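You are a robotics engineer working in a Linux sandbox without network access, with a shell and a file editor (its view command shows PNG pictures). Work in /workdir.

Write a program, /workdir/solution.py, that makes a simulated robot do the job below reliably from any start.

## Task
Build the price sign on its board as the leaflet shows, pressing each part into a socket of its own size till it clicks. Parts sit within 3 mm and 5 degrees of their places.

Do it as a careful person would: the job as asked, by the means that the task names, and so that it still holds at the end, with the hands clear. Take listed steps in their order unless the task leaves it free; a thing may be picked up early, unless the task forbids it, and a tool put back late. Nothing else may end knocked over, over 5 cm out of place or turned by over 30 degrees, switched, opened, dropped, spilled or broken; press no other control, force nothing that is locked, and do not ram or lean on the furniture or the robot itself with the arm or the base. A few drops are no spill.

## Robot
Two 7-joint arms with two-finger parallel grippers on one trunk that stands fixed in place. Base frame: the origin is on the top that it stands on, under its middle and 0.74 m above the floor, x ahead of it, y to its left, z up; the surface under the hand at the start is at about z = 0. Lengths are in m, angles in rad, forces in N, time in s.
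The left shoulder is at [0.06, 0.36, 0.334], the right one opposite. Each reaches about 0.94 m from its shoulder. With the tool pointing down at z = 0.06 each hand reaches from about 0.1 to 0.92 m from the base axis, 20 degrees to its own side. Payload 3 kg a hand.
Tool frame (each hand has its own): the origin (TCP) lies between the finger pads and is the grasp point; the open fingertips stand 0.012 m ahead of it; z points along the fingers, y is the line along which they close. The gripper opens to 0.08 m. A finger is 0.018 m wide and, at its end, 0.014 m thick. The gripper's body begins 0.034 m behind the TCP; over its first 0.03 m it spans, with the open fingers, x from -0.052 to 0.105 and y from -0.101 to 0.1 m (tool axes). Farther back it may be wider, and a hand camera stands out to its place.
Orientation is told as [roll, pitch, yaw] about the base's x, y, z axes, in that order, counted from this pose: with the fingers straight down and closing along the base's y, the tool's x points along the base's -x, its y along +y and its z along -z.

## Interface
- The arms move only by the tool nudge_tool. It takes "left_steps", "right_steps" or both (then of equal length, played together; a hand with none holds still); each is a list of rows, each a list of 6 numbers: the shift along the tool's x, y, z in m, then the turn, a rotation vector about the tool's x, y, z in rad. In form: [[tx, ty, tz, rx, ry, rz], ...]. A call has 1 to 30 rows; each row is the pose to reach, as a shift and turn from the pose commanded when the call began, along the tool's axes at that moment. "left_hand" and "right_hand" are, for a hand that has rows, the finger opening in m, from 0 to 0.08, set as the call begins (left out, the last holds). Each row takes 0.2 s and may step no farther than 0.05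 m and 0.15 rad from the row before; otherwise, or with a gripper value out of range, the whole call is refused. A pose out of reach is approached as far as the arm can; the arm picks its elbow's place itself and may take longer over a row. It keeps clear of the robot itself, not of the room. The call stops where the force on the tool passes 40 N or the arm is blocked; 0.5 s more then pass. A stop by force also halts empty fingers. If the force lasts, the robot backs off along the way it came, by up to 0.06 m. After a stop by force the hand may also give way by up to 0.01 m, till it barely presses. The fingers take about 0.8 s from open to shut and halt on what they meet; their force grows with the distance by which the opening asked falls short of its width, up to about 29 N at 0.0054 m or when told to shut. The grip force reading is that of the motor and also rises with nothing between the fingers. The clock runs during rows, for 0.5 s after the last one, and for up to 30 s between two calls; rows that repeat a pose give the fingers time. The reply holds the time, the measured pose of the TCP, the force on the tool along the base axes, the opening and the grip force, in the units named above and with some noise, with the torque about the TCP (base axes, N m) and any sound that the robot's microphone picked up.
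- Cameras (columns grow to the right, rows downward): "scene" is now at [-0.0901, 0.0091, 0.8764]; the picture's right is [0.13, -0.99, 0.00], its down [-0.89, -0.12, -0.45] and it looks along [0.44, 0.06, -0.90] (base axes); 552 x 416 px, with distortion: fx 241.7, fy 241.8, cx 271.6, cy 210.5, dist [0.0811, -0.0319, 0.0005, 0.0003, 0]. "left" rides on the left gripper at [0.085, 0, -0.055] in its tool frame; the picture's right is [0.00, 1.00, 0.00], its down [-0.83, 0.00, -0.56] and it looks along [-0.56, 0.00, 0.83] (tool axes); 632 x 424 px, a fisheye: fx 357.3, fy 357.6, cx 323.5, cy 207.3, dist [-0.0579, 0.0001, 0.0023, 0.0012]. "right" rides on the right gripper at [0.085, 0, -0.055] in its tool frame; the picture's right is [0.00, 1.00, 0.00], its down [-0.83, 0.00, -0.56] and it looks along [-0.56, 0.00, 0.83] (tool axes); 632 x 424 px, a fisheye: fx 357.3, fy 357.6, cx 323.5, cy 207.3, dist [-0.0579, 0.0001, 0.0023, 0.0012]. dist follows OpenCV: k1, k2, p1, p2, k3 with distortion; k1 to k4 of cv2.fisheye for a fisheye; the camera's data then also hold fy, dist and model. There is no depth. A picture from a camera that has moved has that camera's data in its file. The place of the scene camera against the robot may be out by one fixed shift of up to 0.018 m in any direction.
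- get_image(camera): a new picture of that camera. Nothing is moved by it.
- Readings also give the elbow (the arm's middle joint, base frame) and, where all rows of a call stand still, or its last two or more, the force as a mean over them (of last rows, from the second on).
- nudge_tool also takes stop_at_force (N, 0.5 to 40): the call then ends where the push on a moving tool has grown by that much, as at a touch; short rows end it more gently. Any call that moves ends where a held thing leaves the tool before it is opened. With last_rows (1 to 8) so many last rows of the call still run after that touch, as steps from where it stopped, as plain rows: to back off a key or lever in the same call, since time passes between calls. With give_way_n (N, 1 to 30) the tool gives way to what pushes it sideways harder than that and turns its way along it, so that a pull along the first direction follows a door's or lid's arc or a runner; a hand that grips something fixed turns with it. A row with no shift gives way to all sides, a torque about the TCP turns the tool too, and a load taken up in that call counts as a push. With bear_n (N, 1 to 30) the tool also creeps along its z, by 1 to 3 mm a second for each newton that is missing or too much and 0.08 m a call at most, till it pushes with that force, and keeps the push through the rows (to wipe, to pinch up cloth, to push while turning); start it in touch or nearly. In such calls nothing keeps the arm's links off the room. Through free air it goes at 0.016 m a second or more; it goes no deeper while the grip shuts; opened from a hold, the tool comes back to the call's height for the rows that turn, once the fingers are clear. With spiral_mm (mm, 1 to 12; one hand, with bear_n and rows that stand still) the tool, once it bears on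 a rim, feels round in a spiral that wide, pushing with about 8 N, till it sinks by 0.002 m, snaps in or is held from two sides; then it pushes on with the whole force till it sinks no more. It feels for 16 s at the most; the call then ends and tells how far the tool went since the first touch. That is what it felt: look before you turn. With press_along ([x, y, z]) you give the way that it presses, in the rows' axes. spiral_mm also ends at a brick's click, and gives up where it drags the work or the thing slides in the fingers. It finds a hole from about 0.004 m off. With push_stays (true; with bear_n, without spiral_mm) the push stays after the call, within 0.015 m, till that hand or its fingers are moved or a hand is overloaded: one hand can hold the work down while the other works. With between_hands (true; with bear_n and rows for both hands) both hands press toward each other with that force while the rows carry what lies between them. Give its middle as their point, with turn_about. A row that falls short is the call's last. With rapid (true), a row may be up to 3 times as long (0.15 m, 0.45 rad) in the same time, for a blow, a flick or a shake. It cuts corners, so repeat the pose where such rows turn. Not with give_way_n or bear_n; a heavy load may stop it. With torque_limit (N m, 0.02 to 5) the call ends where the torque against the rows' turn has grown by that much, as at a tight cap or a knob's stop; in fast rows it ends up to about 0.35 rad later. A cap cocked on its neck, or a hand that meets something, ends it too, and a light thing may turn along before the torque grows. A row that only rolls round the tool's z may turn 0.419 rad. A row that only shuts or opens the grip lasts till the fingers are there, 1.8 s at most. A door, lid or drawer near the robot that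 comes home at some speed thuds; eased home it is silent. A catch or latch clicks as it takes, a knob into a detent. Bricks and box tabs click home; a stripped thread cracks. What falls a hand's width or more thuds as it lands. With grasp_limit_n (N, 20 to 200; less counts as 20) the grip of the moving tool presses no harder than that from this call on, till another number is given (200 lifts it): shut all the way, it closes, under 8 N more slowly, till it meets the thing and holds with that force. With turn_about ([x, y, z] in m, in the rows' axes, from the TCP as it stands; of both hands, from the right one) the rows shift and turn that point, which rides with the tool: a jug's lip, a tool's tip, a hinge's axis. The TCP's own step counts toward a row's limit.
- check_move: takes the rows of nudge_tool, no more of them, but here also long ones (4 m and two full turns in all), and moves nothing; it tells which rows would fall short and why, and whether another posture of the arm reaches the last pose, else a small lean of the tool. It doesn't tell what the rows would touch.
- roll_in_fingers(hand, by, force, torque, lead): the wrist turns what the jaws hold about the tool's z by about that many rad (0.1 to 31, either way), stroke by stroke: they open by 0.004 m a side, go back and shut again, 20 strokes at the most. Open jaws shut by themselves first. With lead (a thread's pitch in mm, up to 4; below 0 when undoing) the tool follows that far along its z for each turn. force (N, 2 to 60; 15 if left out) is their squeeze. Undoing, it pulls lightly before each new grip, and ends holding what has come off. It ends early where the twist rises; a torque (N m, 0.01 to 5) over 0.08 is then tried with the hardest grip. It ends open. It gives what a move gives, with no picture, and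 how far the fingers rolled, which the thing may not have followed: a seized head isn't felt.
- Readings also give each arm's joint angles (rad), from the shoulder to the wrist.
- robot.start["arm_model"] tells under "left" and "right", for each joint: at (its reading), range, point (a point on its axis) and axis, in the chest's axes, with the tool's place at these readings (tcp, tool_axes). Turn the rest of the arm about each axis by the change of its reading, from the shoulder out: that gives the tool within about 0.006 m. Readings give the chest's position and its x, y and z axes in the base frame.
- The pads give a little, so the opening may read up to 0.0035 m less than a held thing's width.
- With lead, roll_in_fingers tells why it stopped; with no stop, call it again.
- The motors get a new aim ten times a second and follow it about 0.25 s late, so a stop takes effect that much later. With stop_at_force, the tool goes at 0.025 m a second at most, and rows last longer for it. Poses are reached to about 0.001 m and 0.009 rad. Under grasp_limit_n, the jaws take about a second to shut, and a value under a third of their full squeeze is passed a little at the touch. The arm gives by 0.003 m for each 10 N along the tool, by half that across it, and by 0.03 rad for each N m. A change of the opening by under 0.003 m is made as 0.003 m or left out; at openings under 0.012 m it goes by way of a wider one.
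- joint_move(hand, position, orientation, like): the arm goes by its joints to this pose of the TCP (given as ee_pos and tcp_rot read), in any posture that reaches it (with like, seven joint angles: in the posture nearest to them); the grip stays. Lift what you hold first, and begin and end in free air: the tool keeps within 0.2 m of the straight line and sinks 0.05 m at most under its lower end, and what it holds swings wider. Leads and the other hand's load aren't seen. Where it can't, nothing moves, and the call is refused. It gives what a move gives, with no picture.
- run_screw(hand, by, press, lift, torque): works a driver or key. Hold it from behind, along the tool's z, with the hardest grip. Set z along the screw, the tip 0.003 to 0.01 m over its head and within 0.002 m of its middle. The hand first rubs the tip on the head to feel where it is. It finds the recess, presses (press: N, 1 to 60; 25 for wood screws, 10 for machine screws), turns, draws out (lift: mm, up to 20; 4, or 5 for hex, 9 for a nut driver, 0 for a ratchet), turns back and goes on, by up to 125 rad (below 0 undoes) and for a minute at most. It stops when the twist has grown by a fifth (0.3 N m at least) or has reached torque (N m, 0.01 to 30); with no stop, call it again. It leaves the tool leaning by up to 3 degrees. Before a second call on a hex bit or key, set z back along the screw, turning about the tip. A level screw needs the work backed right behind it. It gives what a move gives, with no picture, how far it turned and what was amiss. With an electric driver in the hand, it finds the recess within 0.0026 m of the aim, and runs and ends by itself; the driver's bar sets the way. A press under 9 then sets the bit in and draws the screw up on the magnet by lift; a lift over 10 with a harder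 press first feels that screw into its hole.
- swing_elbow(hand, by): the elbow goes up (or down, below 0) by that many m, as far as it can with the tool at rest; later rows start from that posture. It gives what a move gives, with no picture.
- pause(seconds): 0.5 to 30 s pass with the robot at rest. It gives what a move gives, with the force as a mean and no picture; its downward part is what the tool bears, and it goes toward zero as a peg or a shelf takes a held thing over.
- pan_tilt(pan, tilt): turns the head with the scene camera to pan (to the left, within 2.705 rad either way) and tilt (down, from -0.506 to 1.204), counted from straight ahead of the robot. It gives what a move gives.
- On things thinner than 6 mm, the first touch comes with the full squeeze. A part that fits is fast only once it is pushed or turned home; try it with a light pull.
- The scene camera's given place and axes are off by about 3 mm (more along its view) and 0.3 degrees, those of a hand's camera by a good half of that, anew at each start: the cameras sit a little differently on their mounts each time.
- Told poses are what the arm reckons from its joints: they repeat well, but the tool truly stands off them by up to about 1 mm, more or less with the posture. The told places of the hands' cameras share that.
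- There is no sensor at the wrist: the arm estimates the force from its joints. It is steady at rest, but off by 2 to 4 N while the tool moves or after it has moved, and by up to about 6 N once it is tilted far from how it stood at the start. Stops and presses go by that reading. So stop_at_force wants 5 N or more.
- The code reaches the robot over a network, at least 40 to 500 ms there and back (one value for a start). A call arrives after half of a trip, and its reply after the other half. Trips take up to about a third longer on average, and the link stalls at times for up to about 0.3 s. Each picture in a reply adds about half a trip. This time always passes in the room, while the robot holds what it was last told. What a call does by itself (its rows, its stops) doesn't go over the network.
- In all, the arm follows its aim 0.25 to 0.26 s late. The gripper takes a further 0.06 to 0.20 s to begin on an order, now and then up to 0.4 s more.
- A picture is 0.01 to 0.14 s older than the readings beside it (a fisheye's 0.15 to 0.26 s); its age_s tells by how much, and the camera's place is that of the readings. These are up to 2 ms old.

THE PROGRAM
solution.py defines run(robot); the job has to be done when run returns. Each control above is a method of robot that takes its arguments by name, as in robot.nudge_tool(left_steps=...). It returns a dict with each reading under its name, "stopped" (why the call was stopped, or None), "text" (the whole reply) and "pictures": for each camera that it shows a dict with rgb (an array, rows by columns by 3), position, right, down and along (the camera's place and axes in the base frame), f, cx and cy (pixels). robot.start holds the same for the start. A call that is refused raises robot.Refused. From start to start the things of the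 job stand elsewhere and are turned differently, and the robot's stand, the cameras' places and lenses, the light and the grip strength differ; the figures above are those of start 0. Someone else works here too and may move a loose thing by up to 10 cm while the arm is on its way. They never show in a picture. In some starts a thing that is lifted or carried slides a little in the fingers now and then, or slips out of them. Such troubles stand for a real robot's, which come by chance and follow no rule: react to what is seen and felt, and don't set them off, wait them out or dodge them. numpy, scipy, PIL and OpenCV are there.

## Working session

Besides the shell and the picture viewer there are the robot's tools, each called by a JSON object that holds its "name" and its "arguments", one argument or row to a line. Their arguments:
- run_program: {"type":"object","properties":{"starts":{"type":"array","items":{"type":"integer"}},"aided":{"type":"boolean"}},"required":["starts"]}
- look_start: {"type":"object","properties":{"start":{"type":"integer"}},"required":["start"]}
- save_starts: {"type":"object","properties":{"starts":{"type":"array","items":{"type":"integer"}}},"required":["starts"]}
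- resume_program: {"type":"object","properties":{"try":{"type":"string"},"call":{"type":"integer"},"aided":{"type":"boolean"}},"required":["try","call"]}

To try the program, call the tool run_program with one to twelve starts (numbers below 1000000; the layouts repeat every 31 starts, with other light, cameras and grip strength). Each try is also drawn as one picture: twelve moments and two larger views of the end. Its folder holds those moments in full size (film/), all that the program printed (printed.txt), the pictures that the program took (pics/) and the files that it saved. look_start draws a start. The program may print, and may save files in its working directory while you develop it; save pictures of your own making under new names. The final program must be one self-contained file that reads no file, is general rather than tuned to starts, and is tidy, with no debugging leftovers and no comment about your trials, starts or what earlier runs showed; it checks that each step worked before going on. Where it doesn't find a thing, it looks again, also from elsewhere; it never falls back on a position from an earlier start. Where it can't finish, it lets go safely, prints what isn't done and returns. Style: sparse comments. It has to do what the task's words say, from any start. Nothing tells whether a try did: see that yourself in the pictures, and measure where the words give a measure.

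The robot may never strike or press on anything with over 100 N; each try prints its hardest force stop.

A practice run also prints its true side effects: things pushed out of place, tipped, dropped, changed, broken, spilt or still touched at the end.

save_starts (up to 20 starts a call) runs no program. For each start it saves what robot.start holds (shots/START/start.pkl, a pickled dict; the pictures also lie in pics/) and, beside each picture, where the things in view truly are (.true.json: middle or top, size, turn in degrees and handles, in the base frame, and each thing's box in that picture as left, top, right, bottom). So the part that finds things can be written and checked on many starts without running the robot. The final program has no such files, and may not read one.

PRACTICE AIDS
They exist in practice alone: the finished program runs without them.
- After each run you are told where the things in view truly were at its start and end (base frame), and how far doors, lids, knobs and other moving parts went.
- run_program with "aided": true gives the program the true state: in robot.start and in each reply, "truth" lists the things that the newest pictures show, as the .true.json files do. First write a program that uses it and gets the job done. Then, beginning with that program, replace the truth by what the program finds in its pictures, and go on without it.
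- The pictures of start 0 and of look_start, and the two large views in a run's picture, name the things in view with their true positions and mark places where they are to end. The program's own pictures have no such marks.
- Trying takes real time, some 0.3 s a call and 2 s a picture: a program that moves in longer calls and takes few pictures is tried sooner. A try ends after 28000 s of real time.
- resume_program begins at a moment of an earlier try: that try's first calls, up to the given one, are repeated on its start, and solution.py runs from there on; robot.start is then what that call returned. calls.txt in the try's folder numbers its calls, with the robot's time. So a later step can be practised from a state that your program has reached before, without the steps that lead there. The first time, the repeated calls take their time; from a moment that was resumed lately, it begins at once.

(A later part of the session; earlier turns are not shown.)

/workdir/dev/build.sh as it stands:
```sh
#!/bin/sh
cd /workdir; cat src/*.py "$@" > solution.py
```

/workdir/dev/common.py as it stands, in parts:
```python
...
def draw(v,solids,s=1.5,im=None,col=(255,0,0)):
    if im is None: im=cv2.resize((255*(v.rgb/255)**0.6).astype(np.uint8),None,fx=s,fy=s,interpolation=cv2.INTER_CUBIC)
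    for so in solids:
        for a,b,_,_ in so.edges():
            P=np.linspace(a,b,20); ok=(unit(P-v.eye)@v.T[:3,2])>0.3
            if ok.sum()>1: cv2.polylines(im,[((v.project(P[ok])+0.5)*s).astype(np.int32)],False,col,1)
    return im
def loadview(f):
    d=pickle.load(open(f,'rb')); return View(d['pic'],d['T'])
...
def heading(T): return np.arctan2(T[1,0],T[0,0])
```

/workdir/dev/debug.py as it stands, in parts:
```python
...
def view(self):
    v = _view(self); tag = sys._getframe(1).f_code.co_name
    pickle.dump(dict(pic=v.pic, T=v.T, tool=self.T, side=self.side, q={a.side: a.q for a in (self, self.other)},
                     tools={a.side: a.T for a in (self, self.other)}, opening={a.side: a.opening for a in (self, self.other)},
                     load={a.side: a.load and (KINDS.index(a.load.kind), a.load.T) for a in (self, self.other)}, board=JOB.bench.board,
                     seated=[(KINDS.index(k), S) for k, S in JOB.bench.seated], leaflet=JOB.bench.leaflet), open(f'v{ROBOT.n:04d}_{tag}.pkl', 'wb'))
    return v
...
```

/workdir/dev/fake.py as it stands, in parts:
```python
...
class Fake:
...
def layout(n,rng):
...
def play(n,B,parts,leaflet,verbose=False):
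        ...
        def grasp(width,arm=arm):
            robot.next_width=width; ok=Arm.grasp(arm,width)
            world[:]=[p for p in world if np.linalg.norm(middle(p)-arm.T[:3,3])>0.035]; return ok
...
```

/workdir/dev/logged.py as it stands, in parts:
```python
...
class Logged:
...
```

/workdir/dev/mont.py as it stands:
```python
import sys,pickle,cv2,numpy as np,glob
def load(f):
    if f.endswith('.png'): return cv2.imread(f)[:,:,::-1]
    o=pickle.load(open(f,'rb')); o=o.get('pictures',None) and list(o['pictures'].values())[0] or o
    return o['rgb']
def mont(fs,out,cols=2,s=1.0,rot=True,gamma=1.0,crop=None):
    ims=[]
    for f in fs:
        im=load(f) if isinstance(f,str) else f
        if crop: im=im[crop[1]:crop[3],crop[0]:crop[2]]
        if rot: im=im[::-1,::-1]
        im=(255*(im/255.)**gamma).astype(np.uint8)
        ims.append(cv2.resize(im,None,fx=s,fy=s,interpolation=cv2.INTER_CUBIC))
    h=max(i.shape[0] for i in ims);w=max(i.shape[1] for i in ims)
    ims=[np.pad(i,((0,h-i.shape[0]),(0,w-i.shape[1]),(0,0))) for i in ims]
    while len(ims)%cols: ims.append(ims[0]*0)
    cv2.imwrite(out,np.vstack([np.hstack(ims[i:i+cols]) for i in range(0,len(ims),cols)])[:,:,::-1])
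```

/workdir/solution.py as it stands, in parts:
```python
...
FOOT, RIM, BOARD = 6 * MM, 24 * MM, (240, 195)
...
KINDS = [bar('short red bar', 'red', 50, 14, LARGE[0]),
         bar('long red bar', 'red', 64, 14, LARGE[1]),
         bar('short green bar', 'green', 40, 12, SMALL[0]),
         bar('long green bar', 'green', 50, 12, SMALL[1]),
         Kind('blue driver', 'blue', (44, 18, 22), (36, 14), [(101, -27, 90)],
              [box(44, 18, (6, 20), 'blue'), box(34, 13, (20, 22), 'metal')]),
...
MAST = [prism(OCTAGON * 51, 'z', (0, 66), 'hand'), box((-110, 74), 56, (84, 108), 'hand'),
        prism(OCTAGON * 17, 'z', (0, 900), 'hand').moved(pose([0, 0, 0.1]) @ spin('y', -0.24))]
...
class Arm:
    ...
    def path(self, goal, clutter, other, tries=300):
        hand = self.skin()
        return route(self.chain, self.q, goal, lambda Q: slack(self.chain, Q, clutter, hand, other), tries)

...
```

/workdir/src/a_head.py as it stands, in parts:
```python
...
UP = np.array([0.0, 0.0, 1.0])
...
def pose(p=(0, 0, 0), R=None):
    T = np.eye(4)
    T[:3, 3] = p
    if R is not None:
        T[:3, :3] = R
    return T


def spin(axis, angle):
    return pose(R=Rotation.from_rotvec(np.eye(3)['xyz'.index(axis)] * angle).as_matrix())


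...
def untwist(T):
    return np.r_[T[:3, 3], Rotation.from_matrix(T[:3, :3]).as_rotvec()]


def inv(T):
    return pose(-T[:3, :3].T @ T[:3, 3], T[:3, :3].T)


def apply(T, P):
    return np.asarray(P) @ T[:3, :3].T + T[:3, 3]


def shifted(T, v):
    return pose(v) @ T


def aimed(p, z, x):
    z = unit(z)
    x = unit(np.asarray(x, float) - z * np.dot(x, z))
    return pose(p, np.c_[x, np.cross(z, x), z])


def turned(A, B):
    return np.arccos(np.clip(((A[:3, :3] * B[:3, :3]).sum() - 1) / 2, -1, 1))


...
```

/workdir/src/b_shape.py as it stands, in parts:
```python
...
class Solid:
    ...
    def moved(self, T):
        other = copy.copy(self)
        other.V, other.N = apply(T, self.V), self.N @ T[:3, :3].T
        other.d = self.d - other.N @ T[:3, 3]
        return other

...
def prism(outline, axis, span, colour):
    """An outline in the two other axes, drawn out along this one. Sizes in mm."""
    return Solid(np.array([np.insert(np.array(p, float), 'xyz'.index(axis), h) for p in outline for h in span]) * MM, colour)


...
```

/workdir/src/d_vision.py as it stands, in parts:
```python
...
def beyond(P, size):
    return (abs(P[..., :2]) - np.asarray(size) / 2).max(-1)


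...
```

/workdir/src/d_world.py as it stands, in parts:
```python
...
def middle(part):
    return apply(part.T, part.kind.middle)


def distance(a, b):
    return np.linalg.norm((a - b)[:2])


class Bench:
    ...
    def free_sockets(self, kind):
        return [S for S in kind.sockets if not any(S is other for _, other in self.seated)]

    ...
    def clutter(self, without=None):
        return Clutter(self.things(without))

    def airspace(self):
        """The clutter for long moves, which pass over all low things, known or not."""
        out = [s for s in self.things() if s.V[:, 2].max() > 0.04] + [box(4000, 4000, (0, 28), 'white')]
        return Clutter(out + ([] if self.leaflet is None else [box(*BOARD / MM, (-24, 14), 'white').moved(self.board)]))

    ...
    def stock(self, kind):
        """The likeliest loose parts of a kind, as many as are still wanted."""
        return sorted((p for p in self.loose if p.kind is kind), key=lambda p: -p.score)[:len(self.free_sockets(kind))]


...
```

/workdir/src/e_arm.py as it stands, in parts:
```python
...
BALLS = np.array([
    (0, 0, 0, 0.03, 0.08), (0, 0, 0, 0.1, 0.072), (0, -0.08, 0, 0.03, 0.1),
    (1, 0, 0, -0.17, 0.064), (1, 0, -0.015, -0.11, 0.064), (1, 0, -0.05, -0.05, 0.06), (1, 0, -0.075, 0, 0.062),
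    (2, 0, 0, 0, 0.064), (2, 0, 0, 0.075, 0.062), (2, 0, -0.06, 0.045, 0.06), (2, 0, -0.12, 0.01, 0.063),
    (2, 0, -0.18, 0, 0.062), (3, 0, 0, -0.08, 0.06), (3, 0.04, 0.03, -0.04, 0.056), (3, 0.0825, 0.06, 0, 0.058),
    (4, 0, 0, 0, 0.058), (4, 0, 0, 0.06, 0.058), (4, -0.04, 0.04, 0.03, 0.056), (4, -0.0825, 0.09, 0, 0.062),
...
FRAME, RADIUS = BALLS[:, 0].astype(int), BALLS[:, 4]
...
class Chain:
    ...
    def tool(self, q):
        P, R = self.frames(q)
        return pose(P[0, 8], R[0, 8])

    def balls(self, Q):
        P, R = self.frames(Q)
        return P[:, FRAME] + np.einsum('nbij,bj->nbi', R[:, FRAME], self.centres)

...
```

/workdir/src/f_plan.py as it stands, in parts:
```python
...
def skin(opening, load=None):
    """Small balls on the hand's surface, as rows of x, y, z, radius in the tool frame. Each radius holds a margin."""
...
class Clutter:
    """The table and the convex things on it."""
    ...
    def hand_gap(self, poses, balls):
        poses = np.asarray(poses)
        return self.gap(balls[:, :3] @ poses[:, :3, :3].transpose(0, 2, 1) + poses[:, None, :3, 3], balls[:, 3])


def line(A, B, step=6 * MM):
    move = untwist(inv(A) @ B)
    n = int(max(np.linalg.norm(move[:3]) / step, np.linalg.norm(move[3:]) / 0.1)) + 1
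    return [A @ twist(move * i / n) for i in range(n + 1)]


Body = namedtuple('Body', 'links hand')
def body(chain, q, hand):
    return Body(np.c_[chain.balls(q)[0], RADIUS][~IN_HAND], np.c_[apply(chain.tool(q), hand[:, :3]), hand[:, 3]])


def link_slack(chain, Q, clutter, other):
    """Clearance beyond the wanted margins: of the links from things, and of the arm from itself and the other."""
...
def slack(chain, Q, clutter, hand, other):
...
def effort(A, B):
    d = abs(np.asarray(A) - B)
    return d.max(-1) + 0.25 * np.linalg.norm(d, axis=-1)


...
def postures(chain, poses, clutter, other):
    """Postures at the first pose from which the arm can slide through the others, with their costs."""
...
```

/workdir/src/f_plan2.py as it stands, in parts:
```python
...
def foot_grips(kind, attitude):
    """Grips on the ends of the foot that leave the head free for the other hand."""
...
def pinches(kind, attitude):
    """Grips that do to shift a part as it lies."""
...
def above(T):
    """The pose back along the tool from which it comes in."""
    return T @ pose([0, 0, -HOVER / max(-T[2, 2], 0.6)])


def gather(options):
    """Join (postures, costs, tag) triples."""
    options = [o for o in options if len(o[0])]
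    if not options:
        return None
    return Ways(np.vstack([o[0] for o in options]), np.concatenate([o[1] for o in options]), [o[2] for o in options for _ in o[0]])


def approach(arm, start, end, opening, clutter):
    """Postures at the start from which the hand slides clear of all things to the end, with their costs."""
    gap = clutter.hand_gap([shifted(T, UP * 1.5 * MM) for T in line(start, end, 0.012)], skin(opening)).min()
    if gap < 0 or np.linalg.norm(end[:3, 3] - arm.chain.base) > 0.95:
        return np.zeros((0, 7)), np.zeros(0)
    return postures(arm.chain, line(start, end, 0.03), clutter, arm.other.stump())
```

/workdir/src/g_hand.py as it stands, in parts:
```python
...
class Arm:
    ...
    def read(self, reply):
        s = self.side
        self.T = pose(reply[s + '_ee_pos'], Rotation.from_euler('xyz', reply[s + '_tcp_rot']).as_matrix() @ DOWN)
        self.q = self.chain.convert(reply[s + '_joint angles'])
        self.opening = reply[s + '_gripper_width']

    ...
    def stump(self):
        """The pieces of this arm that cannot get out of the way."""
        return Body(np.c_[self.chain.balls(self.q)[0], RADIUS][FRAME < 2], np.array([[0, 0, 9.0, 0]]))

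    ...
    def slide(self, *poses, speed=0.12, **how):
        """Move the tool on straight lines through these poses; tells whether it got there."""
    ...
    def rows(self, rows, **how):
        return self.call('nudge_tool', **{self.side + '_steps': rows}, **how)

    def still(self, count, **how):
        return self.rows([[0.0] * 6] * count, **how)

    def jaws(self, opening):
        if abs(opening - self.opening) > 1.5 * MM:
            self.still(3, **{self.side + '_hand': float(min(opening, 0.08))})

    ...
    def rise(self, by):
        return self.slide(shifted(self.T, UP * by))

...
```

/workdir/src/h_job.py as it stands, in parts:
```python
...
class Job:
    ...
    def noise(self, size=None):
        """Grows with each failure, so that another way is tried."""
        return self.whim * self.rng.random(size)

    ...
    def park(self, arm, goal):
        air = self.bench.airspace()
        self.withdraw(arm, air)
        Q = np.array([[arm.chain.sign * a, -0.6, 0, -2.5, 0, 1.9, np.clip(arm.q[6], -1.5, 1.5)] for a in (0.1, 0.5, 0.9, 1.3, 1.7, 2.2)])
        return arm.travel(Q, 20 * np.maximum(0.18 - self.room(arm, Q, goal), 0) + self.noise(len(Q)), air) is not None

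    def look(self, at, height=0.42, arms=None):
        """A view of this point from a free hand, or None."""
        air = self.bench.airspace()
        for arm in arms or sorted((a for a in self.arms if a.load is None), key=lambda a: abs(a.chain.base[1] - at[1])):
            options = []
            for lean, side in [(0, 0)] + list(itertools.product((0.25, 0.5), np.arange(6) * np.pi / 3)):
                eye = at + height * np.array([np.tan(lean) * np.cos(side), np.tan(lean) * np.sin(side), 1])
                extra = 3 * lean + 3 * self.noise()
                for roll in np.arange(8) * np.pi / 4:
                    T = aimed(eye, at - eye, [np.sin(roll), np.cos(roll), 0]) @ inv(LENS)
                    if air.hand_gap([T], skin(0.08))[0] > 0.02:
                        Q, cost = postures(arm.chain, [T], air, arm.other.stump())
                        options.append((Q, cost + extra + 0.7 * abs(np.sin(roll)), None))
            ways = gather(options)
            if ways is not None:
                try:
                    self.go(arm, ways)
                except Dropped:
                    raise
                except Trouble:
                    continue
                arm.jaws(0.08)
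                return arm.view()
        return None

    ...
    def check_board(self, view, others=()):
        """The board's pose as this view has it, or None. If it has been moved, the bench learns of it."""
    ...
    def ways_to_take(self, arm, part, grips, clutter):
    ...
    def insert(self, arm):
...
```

```bash
cd /workdir; cat > dev/t4.py <<'EOF'
import fake,common
from fake import *
tv=Arm.travel
def travel(self,Q,cost,cl):
    r=tv(self,Q,cost,cl)
    if r is None:
        i=(cost+effort(Q,self.q)).argmin(); q=Q[i][None]; o=self.other.body(); B=self.chain.balls(q)
        print('FAIL',self.side,self.q,'->',q[0],'other',self.other.q,self.chain.tool(q[0])[:3,2:].T,'link',link_slack(self.chain,q,cl,o)*1e3,link_slack(self.chain,q,cl,self.other.stump())*1e3,'all',slack(self.chain,q,cl,self.skin(),o)*1e3,'hand',cl.hand_gap([self.chain.tool(q[0])],self.skin())*1e3,'start',slack(self.chain,self.q[None],cl,self.skin(),o)*1e3)
    return r
Arm.travel=travel
n=int(sys.argv[1]); B,parts=layout(n,None); play(n,B,parts,pose([0.538,float(sys.argv[2]),0]))
EOF
python3 dev/t4.py 3 0 | cut -c1-330 | head -20
```

```text
FAIL right [-0.9 -0.6  0.  -2.5  0.   1.9 -1.5] -> [ 0.55  0.74  0.84 -2.09 -0.87  2.43 -0.43] other [ 0.1  -0.6   0.   -2.5   0.    1.9   0.64] [[-0.   -0.   -1.  ]
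 [ 0.15  0.2   0.07]] link [-12.99] [34.43] all [-12.99] hand [26.7] start [99.88]
FAIL right [-0.9 -0.6  0.  -2.5  0.   1.9 -1.5] -> [ 0.55  0.74  0.84 -2.09 -0.87  2.43 -0.43] other [ 0.1  -0.6   0.   -2.5   0.    1.9   0.64] [[-0.   -0.   -1.  ]
 [ 0.15  0.2   0.07]] link [-12.99] [34.43] all [-12.99] hand [26.7] start [99.88]
FAIL right [-0.9 -0.6  0.  -2.5  0.   1.9 -1.5] -> [ 0.55  0.74  0.84 -2.09 -0.87  2.43 -0.43] other [ 0.1  -0.6   0.   -2.5   0.    1.9   0.64] [[-0.   -0.   -1.  ]
 [ 0.15  0.2   0.07]] link [-12.99] [34.43] all [-12.99] hand [26.7] start [99.88]
FAIL right [-0.9 -0.6  0.  -2.5  0.   1.9 -1.5] -> [ 0.55  0.74  0.84 -2.09 -0.87  2.43 -0.43] other [ 0.1  -0.6   0.   -2.5   0.    1.9   0.64] [[-0.   -0.   -1.  ]
 [ 0.15  0.2   0.07]] link [-12.99] [34.43] all [-12.99] hand [26.7] start [99.88]
FAIL right [-0.9 -0.6  0.  -2.5  0.   1.9 -1.5] -> [ 0.46  0.83  0.95 -2.07 -1.    2.35 -0.37] other [ 0.1  -0.6   0.   -2.5   0.    1.9   0.64] [[-0.   -0.   -1.  ]
 [ 0.15  0.2   0.07]] link [-12.99] [34.43] all [-12.99] hand [26.7] start [99.88]
FAIL right [-0.9 -0.6  0.  -2.5  0.   1.9 -1.5] -> [ 0.46  0.83  0.95 -2.07 -1.    2.35 -0.37] other [ 0.1  -0.6   0.   -2.5   0.    1.9   0.64] [[-0.   -0.   -1.  ]
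 [ 0.15  0.2   0.07]] link [-12.99] [34.43] all [-12.99] hand [26.7] start [99.88]
FAIL right [-0.9 -0.6  0.  -2.5  0.   1.9 -1.5] -> [ 0.64  0.67  0.74 -2.1  -0.76  2.48 -0.5 ] other [ 0.1  -0.6   0.   -2.5   0.    1.9   0.64] [[-0.   -0.   -1.  ]
 [ 0.15  0.2   0.07]] link [-12.99] [34.43] all [-12.99] hand [26.7] start [99.88]
FAIL right [-0.9 -0.6  0.  -2.5  0.   1.9 -1.5] -> [ 0.64  0.67  0.74 -2.1  -0.76  2.48 -0.5 ] other [ 0.1  -0.6   0.   -2.5   0.    1.9   0.64] [[-0.   -0.   -1.  ]
 [ 0.15  0.2   0.07]] link [-12.99] [34.43] all [-12.99] hand [26.7] start [99.88]
FAIL right [-0.9 -0.6  0.  -2.5  0.   1.9 -1.5] -> [ 0.64  0.67  0.74 -2.1  -0.76  2.48 -0.5 ] other [ 0.1  -0.6   0.   -2.5   0.    1.9   0.64] [[-0.   -0.   -1.  ]
 [ 0.15  0.2   0.07]] link [-12.99] [34.43] all [-12.99] hand [26.7] start [99.88]
FAIL right [-0.9 -0.6  0.  -2.5  0.   1.9 -1.5] -> [ 0.64  0.67  0.74 -2.1  -0.76  2.48 -0.5 ] other [ 0.1  -0.6   0.   -2.5   0.    1.9   0.64] [[-0.   -0.   -1.  ]
 [ 0.15  0.2   0.07]] link [-12.99] [34.43] all [-12.99] hand [26.7] start [99.88]
```

```bash
cd /workdir; python3 - <<'EOF'
s=open('src/h_job.py').read()
a=s.index("        Q = np.array([[arm.chain.sign * a, -0.6"); b=s.index("    def look(")
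s=s[:a]+'''        Q = np.array([[arm.chain.sign * a, lean, 0, lean - 1.9, 0, 1.9, np.clip(arm.q[6], -1.5, 1.5)]
                      for a in np.arange(-0.2, 2.7, 0.4) for lean in (-0.6, -0.2)])
        room = self.room(arm, Q, goal)
        cost = 15 * np.maximum(0.18 - room, 0) + 100 * np.maximum(0.05 - room, 0) + 0.3 * abs(abs(Q[:, 0]) - 0.9)
        return arm.travel(Q, cost - cost.min() + self.noise(len(Q)), air) is not None

'''+s[b:]
open('src/h_job.py','w').write(s)
s=open('src/g_hand.py').read()
s=s.replace("""        return Body(np.c_[self.chain.balls(self.q)[0], RADIUS][FRAME < 2], np.array([[0, 0, 9.0, 0]]))""","""        column = [(0, 0, z, radius) for z, radius in ((0.165, 0.064), (0.225, 0.07), (0.29, 0.085), (0.333, 0.09))]
        return Body(np.vstack([BALLS[FRAME == 0, 1:], column]) + [*self.chain.base, 0], np.array([[0, 0, 9.0, 0]]))""")
open('src/g_hand.py','w').write(s)
s=open('src/f_plan2.py').read()
s=s.replace("""    return postures(arm.chain, line(start, end, 0.03), clutter, arm.other.stump())""","""    Q, cost = postures(arm.chain, line(start, end, 0.03), clutter, arm.other.stump())
    return Q, cost + 2.5 * max(-arm.chain.sign * end[1, 3], 0)""")
open('src/f_plan2.py','w').write(s)
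EOF
(python3 dev/fake.py $(seq 0 2 30) > /tmp/a.txt 2>&1 & python3 dev/fake.py $(seq 1 2 29) > /tmp/b.txt 2>&1; wait); sort -n /tmp/a.txt /tmp/b.txt | cut -c1-420
```

```text
0 15 board [0.25 0.03] -8 30s moves 127 eff 98 short 0 maxcost 3.4 {'D': 2, 'no hand gets at the long red bar': 8} LEFT [('long red bar', [0.202, 0.357], -158)]
1 15 board [0.33 0.01] -90 17s moves 141 eff 112 short 0 maxcost 5.0 {'D': 4}  
2 15 board [0.31 0.11] -90 21s moves 146 eff 119 short 0 maxcost 6.2 {'D': 5}  
3 15 board [0.33 0.  ] -90 19s moves 151 eff 124 short 0 maxcost 4.1 {'D': 5}  
4 15 board [0.29 0.  ] -90 15s moves 118 eff 100 short 0 maxcost 2.8 {}  
5 15 board [0.33 0.  ] -90 16s moves 132 eff 113 short 0 maxcost 4.9 {'D': 3}  
6 15 board [0.33 0.02] -91 14s moves 122 eff 92 short 0 maxcost 5.6 {'D': 1}  
7 15 board [ 0.32 -0.11] -87 17s moves 142 eff 120 short 0 maxcost 5.0 {'D': 3}  
8 15 board [0.33 0.  ] -90 12s moves 123 eff 105 short 0 maxcost 4.1 {'D': 3, 'the long green bar is not where it was': 1, 'no long green bar was found': 7}  
9 15 board [0.21 0.14] -76 25s moves 136 eff 116 short 0 maxcost 4.4 {'D': 2, 'no hand gets at the long red bar': 8} LEFT [('long red bar', [0.472, 0.14], 179)]
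10 15 board [0.33 0.2 ] -90 18s moves 158 eff 131 short 0 maxcost 4.7 {'D': 3}  
11 15 board [0.32 0.41] -89 29s moves 140 eff 129 short 0 maxcost 7.1 {'D': 7, 'no hand gets at the short green bar': 8} LEFT [('short green bar', [0.268, 0.118], 12)]
12 15 board [0.12 0.68] -16 22s moves 178 eff 149 short 0 maxcost 5.2 {'D': 14, 'no hand gets at the long green bar': 8} LEFT [('long green bar', [0.102, 0.462], -57)]
13 15 board [0.33 0.  ] -90 16s moves 137 eff 107 short 0 maxcost 3.9 {'D': 3}  
14 15 board [ 0.26 -0.01] -93 29s moves 157 eff 127 short 0 maxcost 6.3 {'D': 5, 'no hand gets at the yellow dot': 8} LEFT [('yellow dot', [0.454, -0.025], -147)]
15 15 board [0.33 0.1 ] -90 14s moves 142 eff 110 short 0 maxcost 4.6 {'D': 3}  
16 15 board [0.33 0.15] -90 15s moves 138 eff 113 short 0 maxcost 4.7 {'D': 3}  
17 15 board [0.28 0.07] -178 18s moves 133 eff 105 short 0 maxcost 4.8 {'D': 3, 'no hand gets at the short green bar': 8} LEFT [('short green bar', [0.141, -0.277], 86)]
18 15 board [0.33 0.1 ] -90 15s moves 152 eff 119 short 0 maxcost 4.0 {'D': 4}  
19 15 board [0.25 0.09] -96 16s moves 140 eff 113 short 0 maxcost 3.7 {'D': 3}  
20 15 board [0.27 0.  ] -157 15s moves 134 eff 107 short 0 maxcost 3.0 {'D': 2}  
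21 15 board [0.4  0.05] -88 17s moves 136 eff 110 short 0 maxcost 5.1 {'D': 3}  
22 15 board [0.37 0.34] 4 19s moves 128 eff 104 short 0 maxcost 5.4 {'D': 2, 'no hand gets at the long green bar': 8} LEFT [('long green bar', [0.101, -0.025], 102)]
23 15 board [0.33 0.  ] -90 20s moves 130 eff 106 short 0 maxcost 5.2 {'D': 5}  
24 15 board [ 0.28 -0.07] 2 19s moves 129 eff 103 short 0 maxcost 3.9 {'D': 2}  
25 15 board [0.32 0.11] -90 23s moves 135 eff 116 short 0 maxcost 4.2 {'D': 1}  
26 15 board [0.22 0.  ] 17 48s moves 128 eff 104 short 0 maxcost 5.9 {'D': 2, 'no hand gets at the long red bar': 8} LEFT [('long red bar', [0.376, 0.396], -174), ('long red bar', [0.238, 0.404], -159)]
27 15 board [0.29 0.07] -90 25s moves 148 eff 127 short 0 maxcost 5.9 {'D': 5}  
28 15 board [0.33 0.2 ] -90 14s moves 154 eff 122 short 0 maxcost 2.7 {}  
29 15 board [0.33 0.  ] -90 17s moves 146 eff 113 short 0 maxcost 3.5 {'D': 4}  
30 15 board [0.33 0.1 ] -90 12s moves 135 eff 98 short 0 maxcost 4.3 {'D': 2}  
```

```bash
cd /workdir; cat > dev/t4.py <<'EOF'
import fake,common
from fake import *
ch=Job.choose; done=set()
def choose(self,kind,seating):
    try: return ch(self,kind,seating)
    except Trouble:
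        if (n,kind.name) not in done:
            done.add((n,kind.name)); b=self.bench
            print(' ',n,kind.name,'seating',{a.side:len(g) for a,g in seating.items()},'sockets',[((b.board@S)[:2,3].round(3),round(np.degrees(heading(b.board@S)))) for S in b.free_sockets(kind)],'leaflet',b.leaflet[1,3])
            for part in b.stock(kind):
                cl=b.clutter(part); gs=pinches(kind,0)+foot_grips(kind,0)
                print('     takes',middle(part),{a.side:(w:=self.ways_to_take(a,part,gs,cl)) and round(w.cost.min(),2) for a in self.arms},'free hand',sum(cl.hand_gap([shifted(T,UP*0.0015) for T in line(above(part.T@g.G),part.T@g.G,0.012)],skin(g.gape)).min()>0 for g in gs),len(gs),'neighbours',[(p.kind.name,round(distance(middle(p),middle(part)),3)) for p in b.loose if p is not part and distance(middle(p),middle(part))<0.07],'board',beyond(apply(inv(b.board),middle(part)),BOARD).round(3))
        raise KeyboardInterrupt
Job.choose=choose
for n in map(int,sys.argv[1:]):
    B,parts=layout(n,None); red=[middle(p) for p in parts]
    cy=B[1,3] if n not in (12,22,17,25,13) else {12:.603,22:.234,17:0,25:.077,13:.03}[n]
    ys=[c for c in cy+np.array([0]+[s*k*0.01 for k in range(1,30) for s in (1,-1)]) if all(p[0]<0.525 or abs(p[1]-c)>0.255 for p in red)]
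    try: play(n,B,parts,pose([0.538,ys[0],0]))
    except KeyboardInterrupt: pass
EOF
(python3 dev/t4.py 0 9 11 12 > /tmp/a.txt 2>&1 & python3 dev/t4.py 14 17 22 26 > /tmp/b.txt 2>&1; wait); cat /tmp/a.txt /tmp/b.txt | cut -c1-400
```

```text
  0 long red bar seating {'left': 0, 'right': 0} sockets [(array([ 0.15, -0.  ]), 82)] leaflet 0.032
     takes [0.2  0.36 0.01] {'left': np.float64(1.72), 'right': np.float64(3.11)} free hand 34 42 neighbours [] board 0.218
  9 long red bar seating {'left': 0, 'right': 0} sockets [(array([0.14, 0.21]), 14)] leaflet 0.135
     takes [0.47 0.14 0.01] {'left': np.float64(0.19), 'right': np.float64(0.46)} free hand 15 42 neighbours [] board 0.158
  11 short green bar seating {'left': 0, 'right': 0} sockets [(array([0.24, 0.36]), -89)] leaflet 0.408
     takes [0.27 0.12 0.01] {'left': np.float64(0.78), 'right': np.float64(0.43)} free hand 34 42 neighbours [] board 0.169
  12 long green bar seating {'left': 2, 'right': 0} sockets [(array([0.13, 0.62]), 74)] leaflet 0.603
     takes [0.1  0.46 0.01] {'left': None, 'right': None} free hand 32 42 neighbours [] board 0.115
  14 yellow dot seating {'left': 0, 'right': 0} sockets [(array([0.17, 0.  ]), -93)] leaflet 0.03900000000000001
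     takes [ 0.45 -0.02  0.01] {'left': np.float64(0.19), 'right': np.float64(0.14)} free hand 14 22 neighbours [] board 0.102
  17 short green bar seating {'left': 2, 'right': 2} sockets [(array([0.23, 0.15]), -178)] leaflet 0.0
     takes [ 0.14 -0.28  0.01] {'left': None, 'right': None} free hand 34 42 neighbours [] board 0.241
  22 long green bar seating {'left': 2, 'right': 2} sockets [(array([0.39, 0.34]), 94)] leaflet 0.234
     takes [ 0.1  -0.02  0.01] {'left': None, 'right': None} free hand 2 42 neighbours [] board 0.243
  26 long red bar seating {'left': 0, 'right': 0} sockets [(array([ 0.12, -0.01]), 107), (array([0.17, 0.01]), 107)] leaflet 0.003
     takes [0.24 0.4  0.01] {'left': np.float64(1.19), 'right': np.float64(3.33)} free hand 34 42 neighbours [] board 0.28
     takes [0.38 0.4  0.01] {'left': np.float64(0.67), 'right': np.float64(2.18)} free hand 34 42 neighbours [] board 0.231
```

```bash
cd /workdir; cat > dev/probe5.py <<'EOF'

def run(robot):
    robot = Logged(robot); job = Job(robot); L, R = job.arms; b = job.bench
    for a in job.arms: a.rise(0.38 - a.T[2, 3])
    b.board = pose([0.29, 0, RIM]) @ spin('z', -np.pi / 2); b.leaflet = pose([0.538, 0, 0]); b.stands = [prism(STAND, 'y', (-900, 900), 'white').moved(b.leaflet)]
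    def goto(arm, T): job.go(arm, gather([(*postures(arm.chain, [T], b.airspace(), arm.other.stump()), None)]))
    out = []
    def scan(arm, centre, az, name, z, turn, tilt, r0):
        d = np.array([np.cos(az), np.sin(az), 0])
        def at(r, z): return aimed(centre * [1, 1, 0] + r * d + UP * z, -UP * np.cos(tilt) - d * np.sin(tilt), d) @ spin('z', turn)
        ps = [at(r0 + 0.05, 0.15), at(r0, z)] + [at(r0 - 0.005 * i, z) for i in range(1, 28)]
        Q, c = postures(arm.chain, [ps[0], at(r0 + 0.03, 0.1), ps[1]], Clutter(MAST), arm.other.stump())
        if not len(Q): print(arm.side, name, az, 'no posture'); return
        try: job.go(arm, Ways(Q, c, [0] * len(Q)))
        except Trouble as e: print(arm.side, name, az, e); return
        o = robot.check_move(**{arm.side + '_steps': [untwist(inv(arm.T) @ T).tolist() for T in ps[1:]]})
        print(arm.side, name, round(az, 2), 'w', arm.opening, 'r0', r0, '|', o['text'][:330].replace('\n', ' / '))
    R.jaws(0.03)
    for az in (-1.2, -0.3):
        scan(R, L.chain.base, az, 'radial', 0.039, np.pi / 2, 0, 0.25)
        scan(R, L.chain.base, az, 'tangential', 0.014, 0, 0, 0.19)
        scan(R, L.chain.base, az, 'tilted', 0.017, 0, 0.8, 0.18)
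    scan(R, np.zeros(3), -0.2, 'mast radial', 0.039, np.pi / 2, 0, 0.22)
    scan(R, np.zeros(3), -0.2, 'mast tangential', 0.014, 0, 0, 0.17)
    scan(R, R.chain.base, 0.8, 'own tangential', 0.014, 0, 0, 0.24)
    scan(R, R.chain.base, 0.8, 'own tilted', 0.017, 0, -0.4, 0.24)
    # slide the board by a rim
    S = b.board @ KINDS[3].sockets[0]
    T = S @ aimed([0, 0, 0.0135], -UP, [1, 0, 0])
    if T[0, 0] < 0: T = T @ spin('z', np.pi)
    goto(R, above(T)); v = R.view(); B = job.check_board(v); print('board', untwist(b.board) * 1e3)
    S = b.board @ KINDS[3].sockets[0]; T = min((S @ aimed([0, 0, 0.0135], -UP, [s, 0, 0]) for s in (1, -1)), key=lambda X: turned(X, T))
    R.jaws(0.024); print(R.slide(T, stop_at_force=10)); print(R.grasp(0.0136), R.opening)
    for D in (pose([0.02, 0, 0]), pose([0, 0.02, 0]), pose(T[:3, 3]) @ spin('z', 0.2) @ pose(-T[:3, 3])):
        print(R.slide(D @ R.T, speed=0.03, stop_at_force=25), R.still(3)['right_force'], R.opening)
    print('tool moved', untwist(R.T @ inv(T) @ b.board @ inv(b.board)) * 1e3, 'board expected', untwist(R.T @ inv(T) @ b.board) * 1e3)
    b.board = R.T @ inv(T) @ b.board
    R.jaws(0.024); R.rise(0.06); job.check_board(R.view()); print('board', untwist(b.board) * 1e3)
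EOF
dev/build.sh dev/logged.py dev/probe5.py
```

```text
(no output)
```

{"name": "run_program", "arguments": {
  "starts": [4],
  "aided": true
}}

```text
start 4: the program ran to its end; ended at 49 s after 38 calls; force stops 2, the hardest at 40 N; side effects: none; picture: runs/015_start4/film.png
truly, at the start (base frame, m): sign board middle [0.295, 0.003, 0.012], turned -90.0 degrees; short red bar middle [0.288, 0.215, 0.007], turned -7.0 degrees; short red bar middle [0.148, 0.127, 0.007], turned 62.0 degrees; short red bar middle [0.459, -0.017, 0.007], turned 72.0 degrees; long red bar middle [0.366, 0.215, 0.007], turned -137.0 degrees; long red bar middle [0.068, 0.171, 0.007], turned -58.0 degrees; long red bar middle [0.447, 0.322, 0.007], turned -17.0 degrees; long red bar middle [0.497, 0.09, 0.007], turned 161.0 degrees; short green bar middle [0.293, -0.192, 0.006], turned -24.0 degrees; short green bar middle [0.464, -0.398, 0.006], turned 98.0 degrees; short green bar middle [0.266, -0.374, 0.006], turned 5.0 degrees; long green bar middle [0.09, -0.065, 0.006], turned -32.0 degrees; long green bar middle [0.439, -0.305, 0.006], turned -17.0 degrees; long green bar middle [0.437, -0.214, 0.006], turned -122.0 degrees; long green bar middle [0.457, -0.136, 0.006], turned 54.0 degrees; yellow dot middle [0.267, 0.338, 0.007], turned -28.0 degrees
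truly, at the end (base frame, m): sign board middle [0.301, 0.006, 0.012], turned -90.0 degrees; short red bar middle [0.288, 0.215, 0.007], turned -7.0 degrees; short red bar middle [0.148, 0.127, 0.007], turned 62.0 degrees; short red bar middle [0.459, -0.017, 0.007], turned 72.0 degrees; long red bar middle [0.366, 0.215, 0.007], turned -137.0 degrees; long red bar middle [0.068, 0.171, 0.007], turned -58.0 degrees; long red bar middle [0.447, 0.322, 0.007], turned -17.0 degrees; long red bar middle [0.497, 0.09, 0.007], turned 161.0 degrees; short green bar middle [0.293, -0.192, 0.006], turned -24.0 degrees; short green bar middle [0.464, -0.398, 0.006], turned 98.0 degrees; short green bar middle [0.266, -0.374, 0.006], turned 5.0 degrees; long green bar middle [0.09, -0.065, 0.006], turned -32.0 degrees; long green bar middle [0.439, -0.305, 0.006], turned -17.0 degrees; long green bar middle [0.437, -0.214, 0.006], turned -122.0 degrees; long green bar middle [0.457, -0.136, 0.006], turned 54.0 degrees; yellow dot middle [0.267, 0.338, 0.007], turned -28.0 degrees
ht radial -1.2 w 0.0302 r0 0.25 | right hand would fall short: row 10, 11, 12, 13, 14, 15, 16, 17, 18, 19, 20, 21, 22, 23, 24, 25, 26, 27, 28 (row 10: the arm would meet the robot's body; short by 0.003 m and 0.0 rad; no clear posture reaches the last pose from here)
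right tangential -1.2 w 0.0302 r0 0.19 | right hand would fall short: row 9, 10, 11, 12, 13, 14, 15, 16, 17, 18, 19, 20, 21, 22, 23, 24, 25, 26, 27, 28 (row 9: the arm would meet the robot's body; short by 0.006 m and 0.0 rad; no clear posture reaches the last pose from here)
right tilted -1.2 w 0.0302 r0 0.18 | right hand would fall short: row 16, 17, 18, 19, 20, 21, 22, 23, 24, 25, 26, 27, 28 (row 16: the arm would meet the robot's body; short by 0.004 m and 0.0 rad; no clear posture reaches the last pose from here)
right radial -0.3 w 0.0302 r0 0.25 | right hand would fall short: row 10, 11, 12, 13, 14, 15, 16, 17, 18, 19, 20, 21, 22, 23, 24, 25, 26, 27, 28 (row 10: the arm would meet the robot's body; short by 0.004 m and 0.0 rad; no clear posture reaches the last pose from here)
right tangential -0.3 w 0.0302 r0 0.19 | right hand would fall short: row 9, 10, 11, 12, 13, 14, 15, 16, 17, 18, 19, 20, 21, 22, 23, 24, 25, 26, 27, 28 (row 9: the arm would meet the robot's body; short by 0.007 m and 0.0 rad; no clear posture reaches the last pose from here)
right tilted -0.3 w 0.0302 r0 0.18 | right hand would fall short: row 16, 17, 18, 19, 20, 21, 22, 23, 24, 25, 26, 27, 28 (row 16: the arm would meet the robot's body; short by 0.004 m and 0.0 rad; no clear posture reaches the last pose from here)
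right mast radial -0.2 w 0.0302 r0 0.22 | right hand would fall short: row 19, 20, 21, 22, 23, 24, 25, 26, 27, 28 (row 19: the arm would meet the robot's body; short by 0.005 m and 0.0 rad; no clear posture reaches the last pose from here)
right mast tangential -0.2 w 0.0302 r0 0.17 | right hand would fall short: row 19, 20, 21, 22, 23, 24, 25, 26, 27, 28 (row 19: the arm would meet the robot's body; short by 0.007 m and 0.0 rad; no clear posture reaches the last pose from here)
right own tangential 0.8 no posture
right own tilted 0.8 no posture
board [  290.37     3.9     24.       0.      -0.   -1576.13]
True
True 0.0133
False [-0.3, -3.2, -0.5] 0.0133
False [-3.3, -0.2, -0.1] 0.0133
True [1.7, -4.5, -0.5] 0.0166
tool moved [  7.79 -39.89   0.04  -2.16   1.83 177.93] board expected [  292.92    15.4     23.45    -3.06    -0.26 -1398.2 ]
board [  301.91     7.17    24.       0.      -0.   -1576.19]
```

```bash
cd /workdir; tail -22 runs/015_start4/log.txt | cut -c1-420
```

```text
17 [19] check_move {'right_steps': '28 rows to [-184.96   -1.08  135.53    4.     -2.      1.4 ]'} ->   right hand would fall short: row 9, 10, 11, 12, 13, 14, 15, 16, 17, 18, 19, 20, 21, 22, 23, 24, 25, 26, 27, 28 (row 9: the arm would meet the robot's body; short by 0.007 m and 0.0 rad; no clear posture reaches the last pose from here)
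18 [20] joint_move {'hand': 'right', 'position': [0.2797, 0.292, 0.15], 'like': [0.25, 1.25, 1.18, -1.52, -0.34, 2.08, -1.59], 'orientation': [0.0, -0.8, 2.8416]} -> t=24.4 p=[279.6 292.4 150.2] q=[ 0.26  1.24  1.16 -1.52 -0.32  2.08 -1.6 ] F=[-2.2, -2.0, -0.4] w=0.0302 g=0.1 
19 [21] check_move {'right_steps': '28 rows to [-33.63   0.24 225.28   0.29  -2.     0.28]'} ->   right hand would fall short: row 16, 17, 18, 19, 20, 21, 22, 23, 24, 25, 26, 27, 28 (row 16: the arm would meet the robot's body; short by 0.004 m and 0.0 rad; no clear posture reaches the last pose from here)
20 [22] joint_move {'hand': 'right', 'position': [0.2056, 0.1479, 0.1112], 'like': [0.43, 0.53, 0.79, -2.17, -0.08, 2.37, -1.05], 'orientation': [0.3079, -0.1932, 2.2617]} -> t=26.5 p=[206.2 147.5 111.8] q=[ 0.43  0.53  0.79 -2.17 -0.09  2.37 -1.04] F=[-1.8, -0.7, -1.5] w=0.0302 g=0.0 
21 [24] joint_move {'hand': 'right', 'position': [0.2646, -0.0536, 0.15], 'like': [0.6, -0.18, 0.41, -2.82, 0.15, 2.66, -0.5], 'orientation': [-0.0, -0.0, 1.3708]} -> t=28.5 p=[264.5 -53.5 150.1] q=[ 0.6  -0.18  0.41 -2.83  0.15  2.66 -0.49] F=[-0.6, 0.1, -1.2] w=0.0302 g=0.1 
22 [25] check_move {'right_steps': '28 rows to [  0.59 185.19 110.54  -3.     3.    -0.8 ]'} ->   right hand would fall short: row 19, 20, 21, 22, 23, 24, 25, 26, 27, 28 (row 19: the arm would meet the robot's body; short by 0.005 m and 0.0 rad; no clear posture reaches the last pose from here)
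23 [26] joint_move {'hand': 'right', 'position': [0.2156, -0.0437, 0.15], 'like': [1.24, -0.21, -0.14, -2.87, -0.07, 2.66, -1.78], 'orientation': [-0.0, 0.0, 2.9416]} -> t=31.2 p=[215.7 -43.6 150.3] q=[ 1.2  -0.21 -0.1  -2.88 -0.05  2.67 -1.79] F=[1.1, -0.9, 0.0] w=0.0302 g=0.1 
24 [27] check_move {'right_steps': '28 rows to [-185.61    0.54  135.56   -5.     -4.      1.42]'} ->   right hand would fall short: row 19, 20, 21, 22, 23, 24, 25, 26, 27, 28 (row 19: the arm would meet the robot's body; short by 0.007 m and 0.0 rad; no clear posture reaches the last pose from here)
25 [28] joint_move {'hand': 'right', 'position': [0.234, -0.02, 0.0865], 'like': [1.08, 0.09, 0.02, -2.78, -0.01, 2.87, -2.04], 'orientation': [0.0, -0.0, 3.1416]} -> t=32.6 p=[234.6 -20.   86.7] q=[ 1.05  0.09  0.04 -2.77 -0.01  2.86 -2.04] F=[0.2, -0.6, 1.7] w=0.0302 g=0.1 
26 [30] get_image {'camera': 'right'} ->  
27 [31] nudge_tool {'right_steps': '3 rows to [0. 0. 0. 0. 0. 0.]', 'right_hand': 0.024} -> t=34.5 p=[234.4 -20.1  86.8] q=[ 1.05  0.09  0.04 -2.78 -0.01  2.87 -2.04] F=[0.3, -0.6, 1.6] w=0.0245 g=0.1 
28 [33] nudge_tool {'right_steps': '3 rows to [-0.04 -4.3  55.3   0.    2.    1.74]', 'stop_at_force': 10} -> t=37.3 p=[234.1 -15.7  31.3] q=[ 1.06  0.3   0.03 -2.73 -0.05  3.03 -2.  ] F=[0.0, -2.1, 1.0] w=0.0245 g=0.1 
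29 [34] nudge_tool {'right_steps': '5 rows to [0. 0. 0. 0. 0. 0.]', 'right_hand': 0.0} -> t=39.1 p=[234.2 -16.5  31.1] q=[ 1.08  0.3   0.01 -2.73 -0.06  3.03 -1.99] F=[-0.8, -5.0, 0.9] w=0.0133 g=33.3 
30 [36] nudge_tool {'right_steps': '4 rows to [20.   -0.07  0.06  0.    0.    0.  ]', 'stop_at_force': 25} -> t=40.5 p=[241.9 -15.9  31. ] q=[ 1.04  0.31  0.03 -2.72 -0.06  3.03 -2.01] F=[-0.3, -3.4, -0.4] w=0.0133 g=33.9 stopped in row 4 (right hand): the force on the tool passed its limit at 40 N (the readings are from after the stop); the commanded pose is now the measured one stops so far: 1, the hardest at 40 N 
31 [37] nudge_tool {'right_steps': '3 rows to [0. 0. 0. 0. 0. 0.]'} -> t=41.7 p=[241.8 -15.9  31. ] q=[ 1.04  0.31  0.02 -2.72 -0.07  3.03 -2.01] F=[-0.3, -3.2, -0.5] w=0.0133 g=34.1  stops so far: 1, the hardest at 40 N
32 [39] nudge_tool {'right_steps': '4 rows to [  0.07 -20.     0.04   0.     0.     0.  ]', 'stop_at_force': 25} -> t=42.8 p=[241.  -13.9  31.1] q=[ 1.04  0.31  0.03 -2.71 -0.06  3.02 -2.  ] F=[-3.3, -2.6, 1.2] w=0.0133 g=34.1 stopped in row 3 (right hand): the force on the tool passed its limit at 40 N (the readings are from after the stop); the commanded pose is now the measured one stops so far: 2, the hardest at 
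33 [40] nudge_tool {'right_steps': '3 rows to [0. 0. 0. 0. 0. 0.]'} -> t=44.0 p=[241.1 -13.9  31.1] q=[ 1.04  0.31  0.03 -2.71 -0.06  3.02 -2.  ] F=[-3.3, -0.2, -0.1] w=0.0133 g=34.1  stops so far: 2, the hardest at 40 N
34 [41] nudge_tool {'right_steps': '3 rows to [  -0.52   -1.32    0.     -0.4     0.   -200.  ]', 'stop_at_force': 25} -> t=45.2 p=[241.2 -13.9  31.1] q=[ 1.    0.31  0.06 -2.71 -0.13  3.02 -2.13] F=[2.0, -3.9, -0.5] w=0.0166 g=34.1  stops so far: 2, the hardest at 40 N
35 [43] nudge_tool {'right_steps': '3 rows to [0. 0. 0. 0. 0. 0.]'} -> t=46.4 p=[241.2 -13.9  31.1] q=[ 1.    0.31  0.06 -2.71 -0.13  3.02 -2.13] F=[1.7, -4.5, -0.5] w=0.0166 g=33.7  stops so far: 2, the hardest at 40 N
36 [44] nudge_tool {'right_steps': '3 rows to [0. 0. 0. 0. 0. 0.]', 'right_hand': 0.024} -> t=47.8 p=[241.2 -12.7  31.1] q=[ 0.99  0.31  0.06 -2.71 -0.14  3.02 -2.15] F=[-0.1, -2.1, 0.0] w=0.0238 g=0.1  stops so far: 2, the hardest at 40 N
37 [45] nudge_tool {'right_steps': '3 rows to [ -0.12   0.   -60.     0.     0.     0.  ]'} -> t=49.0 p=[240.5 -13.2  90.9] q=[ 0.92  0.1   0.16 -2.75 -0.05  2.84 -2.21] F=[-0.6, -1.6, -0.8] w=0.0238 g=0.0  stops so far: 2, the hardest at 40 N
38 [46] get_image {'camera': 'right'} ->  
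```

View /workdir/runs/015_start4/film.png

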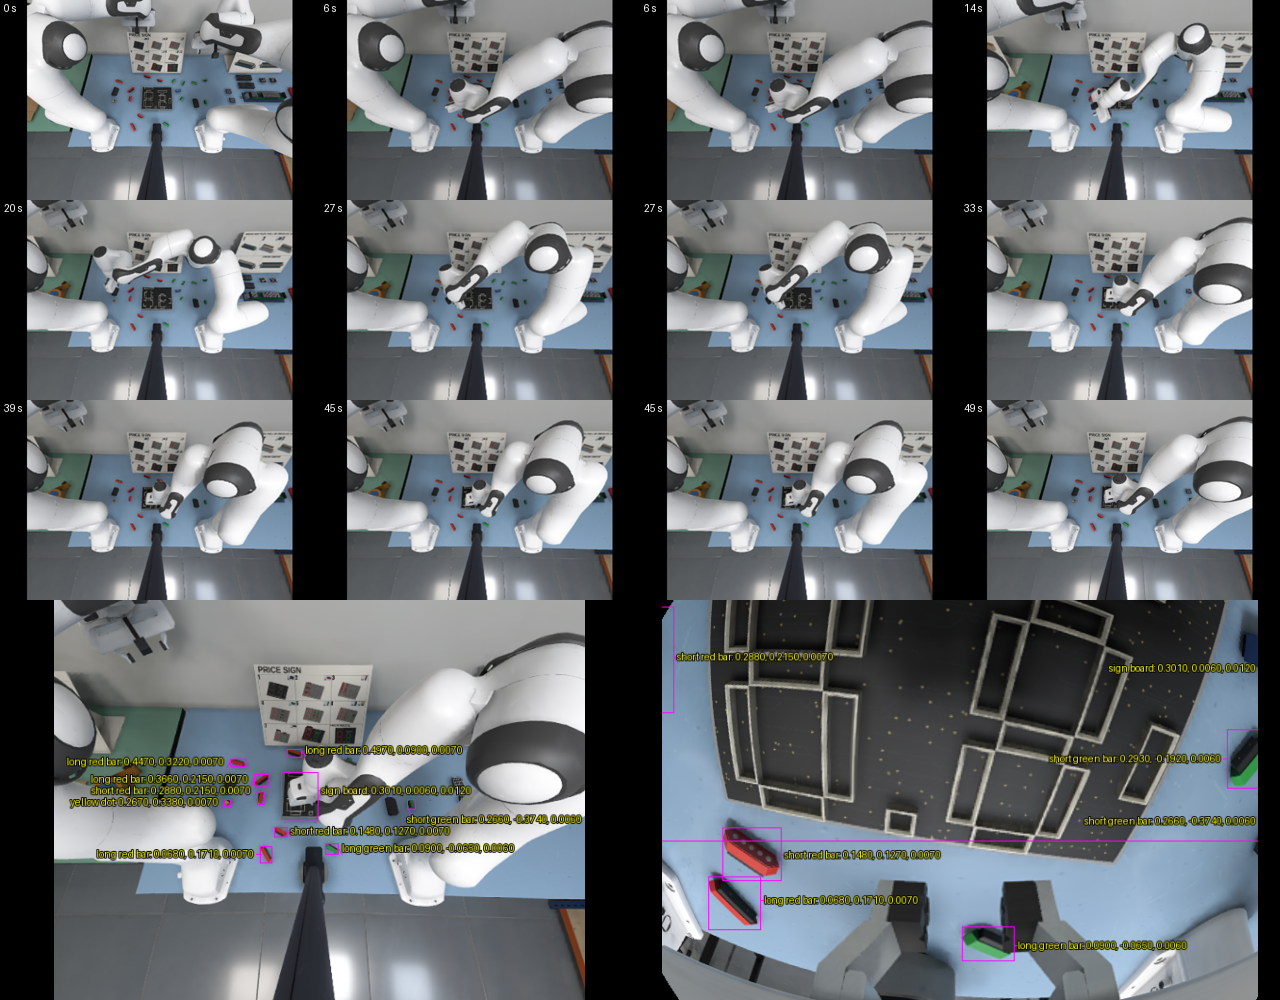

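```bash
cd /workdir; cat > dev/probe6.py <<'EOF'

def run(robot):
    robot = Logged(robot); job = Job(robot); L, R = job.arms; b = job.bench
    for a in job.arms: a.rise(0.38 - a.T[2, 3])
    b.board = pose([0.295, 0, RIM]) @ spin('z', -np.pi / 2); b.leaflet = pose([0.538, 0, 0]); b.stands = [prism(STAND, 'y', (-900, 900), 'white').moved(b.leaflet)]
    def goto(arm, T): job.go(arm, gather([(*postures(arm.chain, [T], b.airspace(), arm.other.stump()), None)]))
    T = b.board @ KINDS[3].sockets[1] @ aimed([0, 0, 0.0145], -UP, [1, 0, 0])
    goto(R, above(T)); job.check_board(R.view())
    T = b.board @ KINDS[3].sockets[1] @ aimed([0, 0, 0.0145], -UP, [1, 0, 0])
    R.jaws(0.024); print(R.slide(T, stop_at_force=10)); print(R.grasp(0.0136), R.opening)
    def step(v):
        r = [*(R.T[:3, :3].T @ v), 0, 0, 0]; o = R.rows([list(np.array(r) * k) for k in (0.25, 0.5, 0.75, 1, 1, 1, 1)])
        print(np.array(v) * 1e3, R.T[:3, 3] * 1e3, o['right_force'], o['right_ft_torque'], o['right_gripper_width'], (o['stopped'] or '')[:70]); return o
    for i in range(9):
        if step([0.0015, 0, 0])['stopped']: break
    for i in range(3): step([-0.001, 0, 0])
    for i in range(8):
        if step([0, 0, 0.0015])['stopped']: break
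    for i in range(5):
        if step([0.002, 0, 0])['stopped']: break
    for i in range(6): step([0, 0, -0.002])
    R.jaws(0.024); R.rise(0.06); job.check_board(R.view()); print('board', untwist(b.board) * 1e3)
EOF
dev/build.sh dev/logged.py dev/probe6.py; python3 - <<'EOF'
import sys; sys.path.insert(0,'/workdir/dev')
from common import *
ims=[draw(loadview(f),MAST,1.0) for f in sorted(glob.glob('/workdir/runs/009_start3/v00[0-2]*.pkl'))]
mont(ims,'/workdir/dev/m0.png',3,1,rot=False)
EOF
```

```text
(no output)
```

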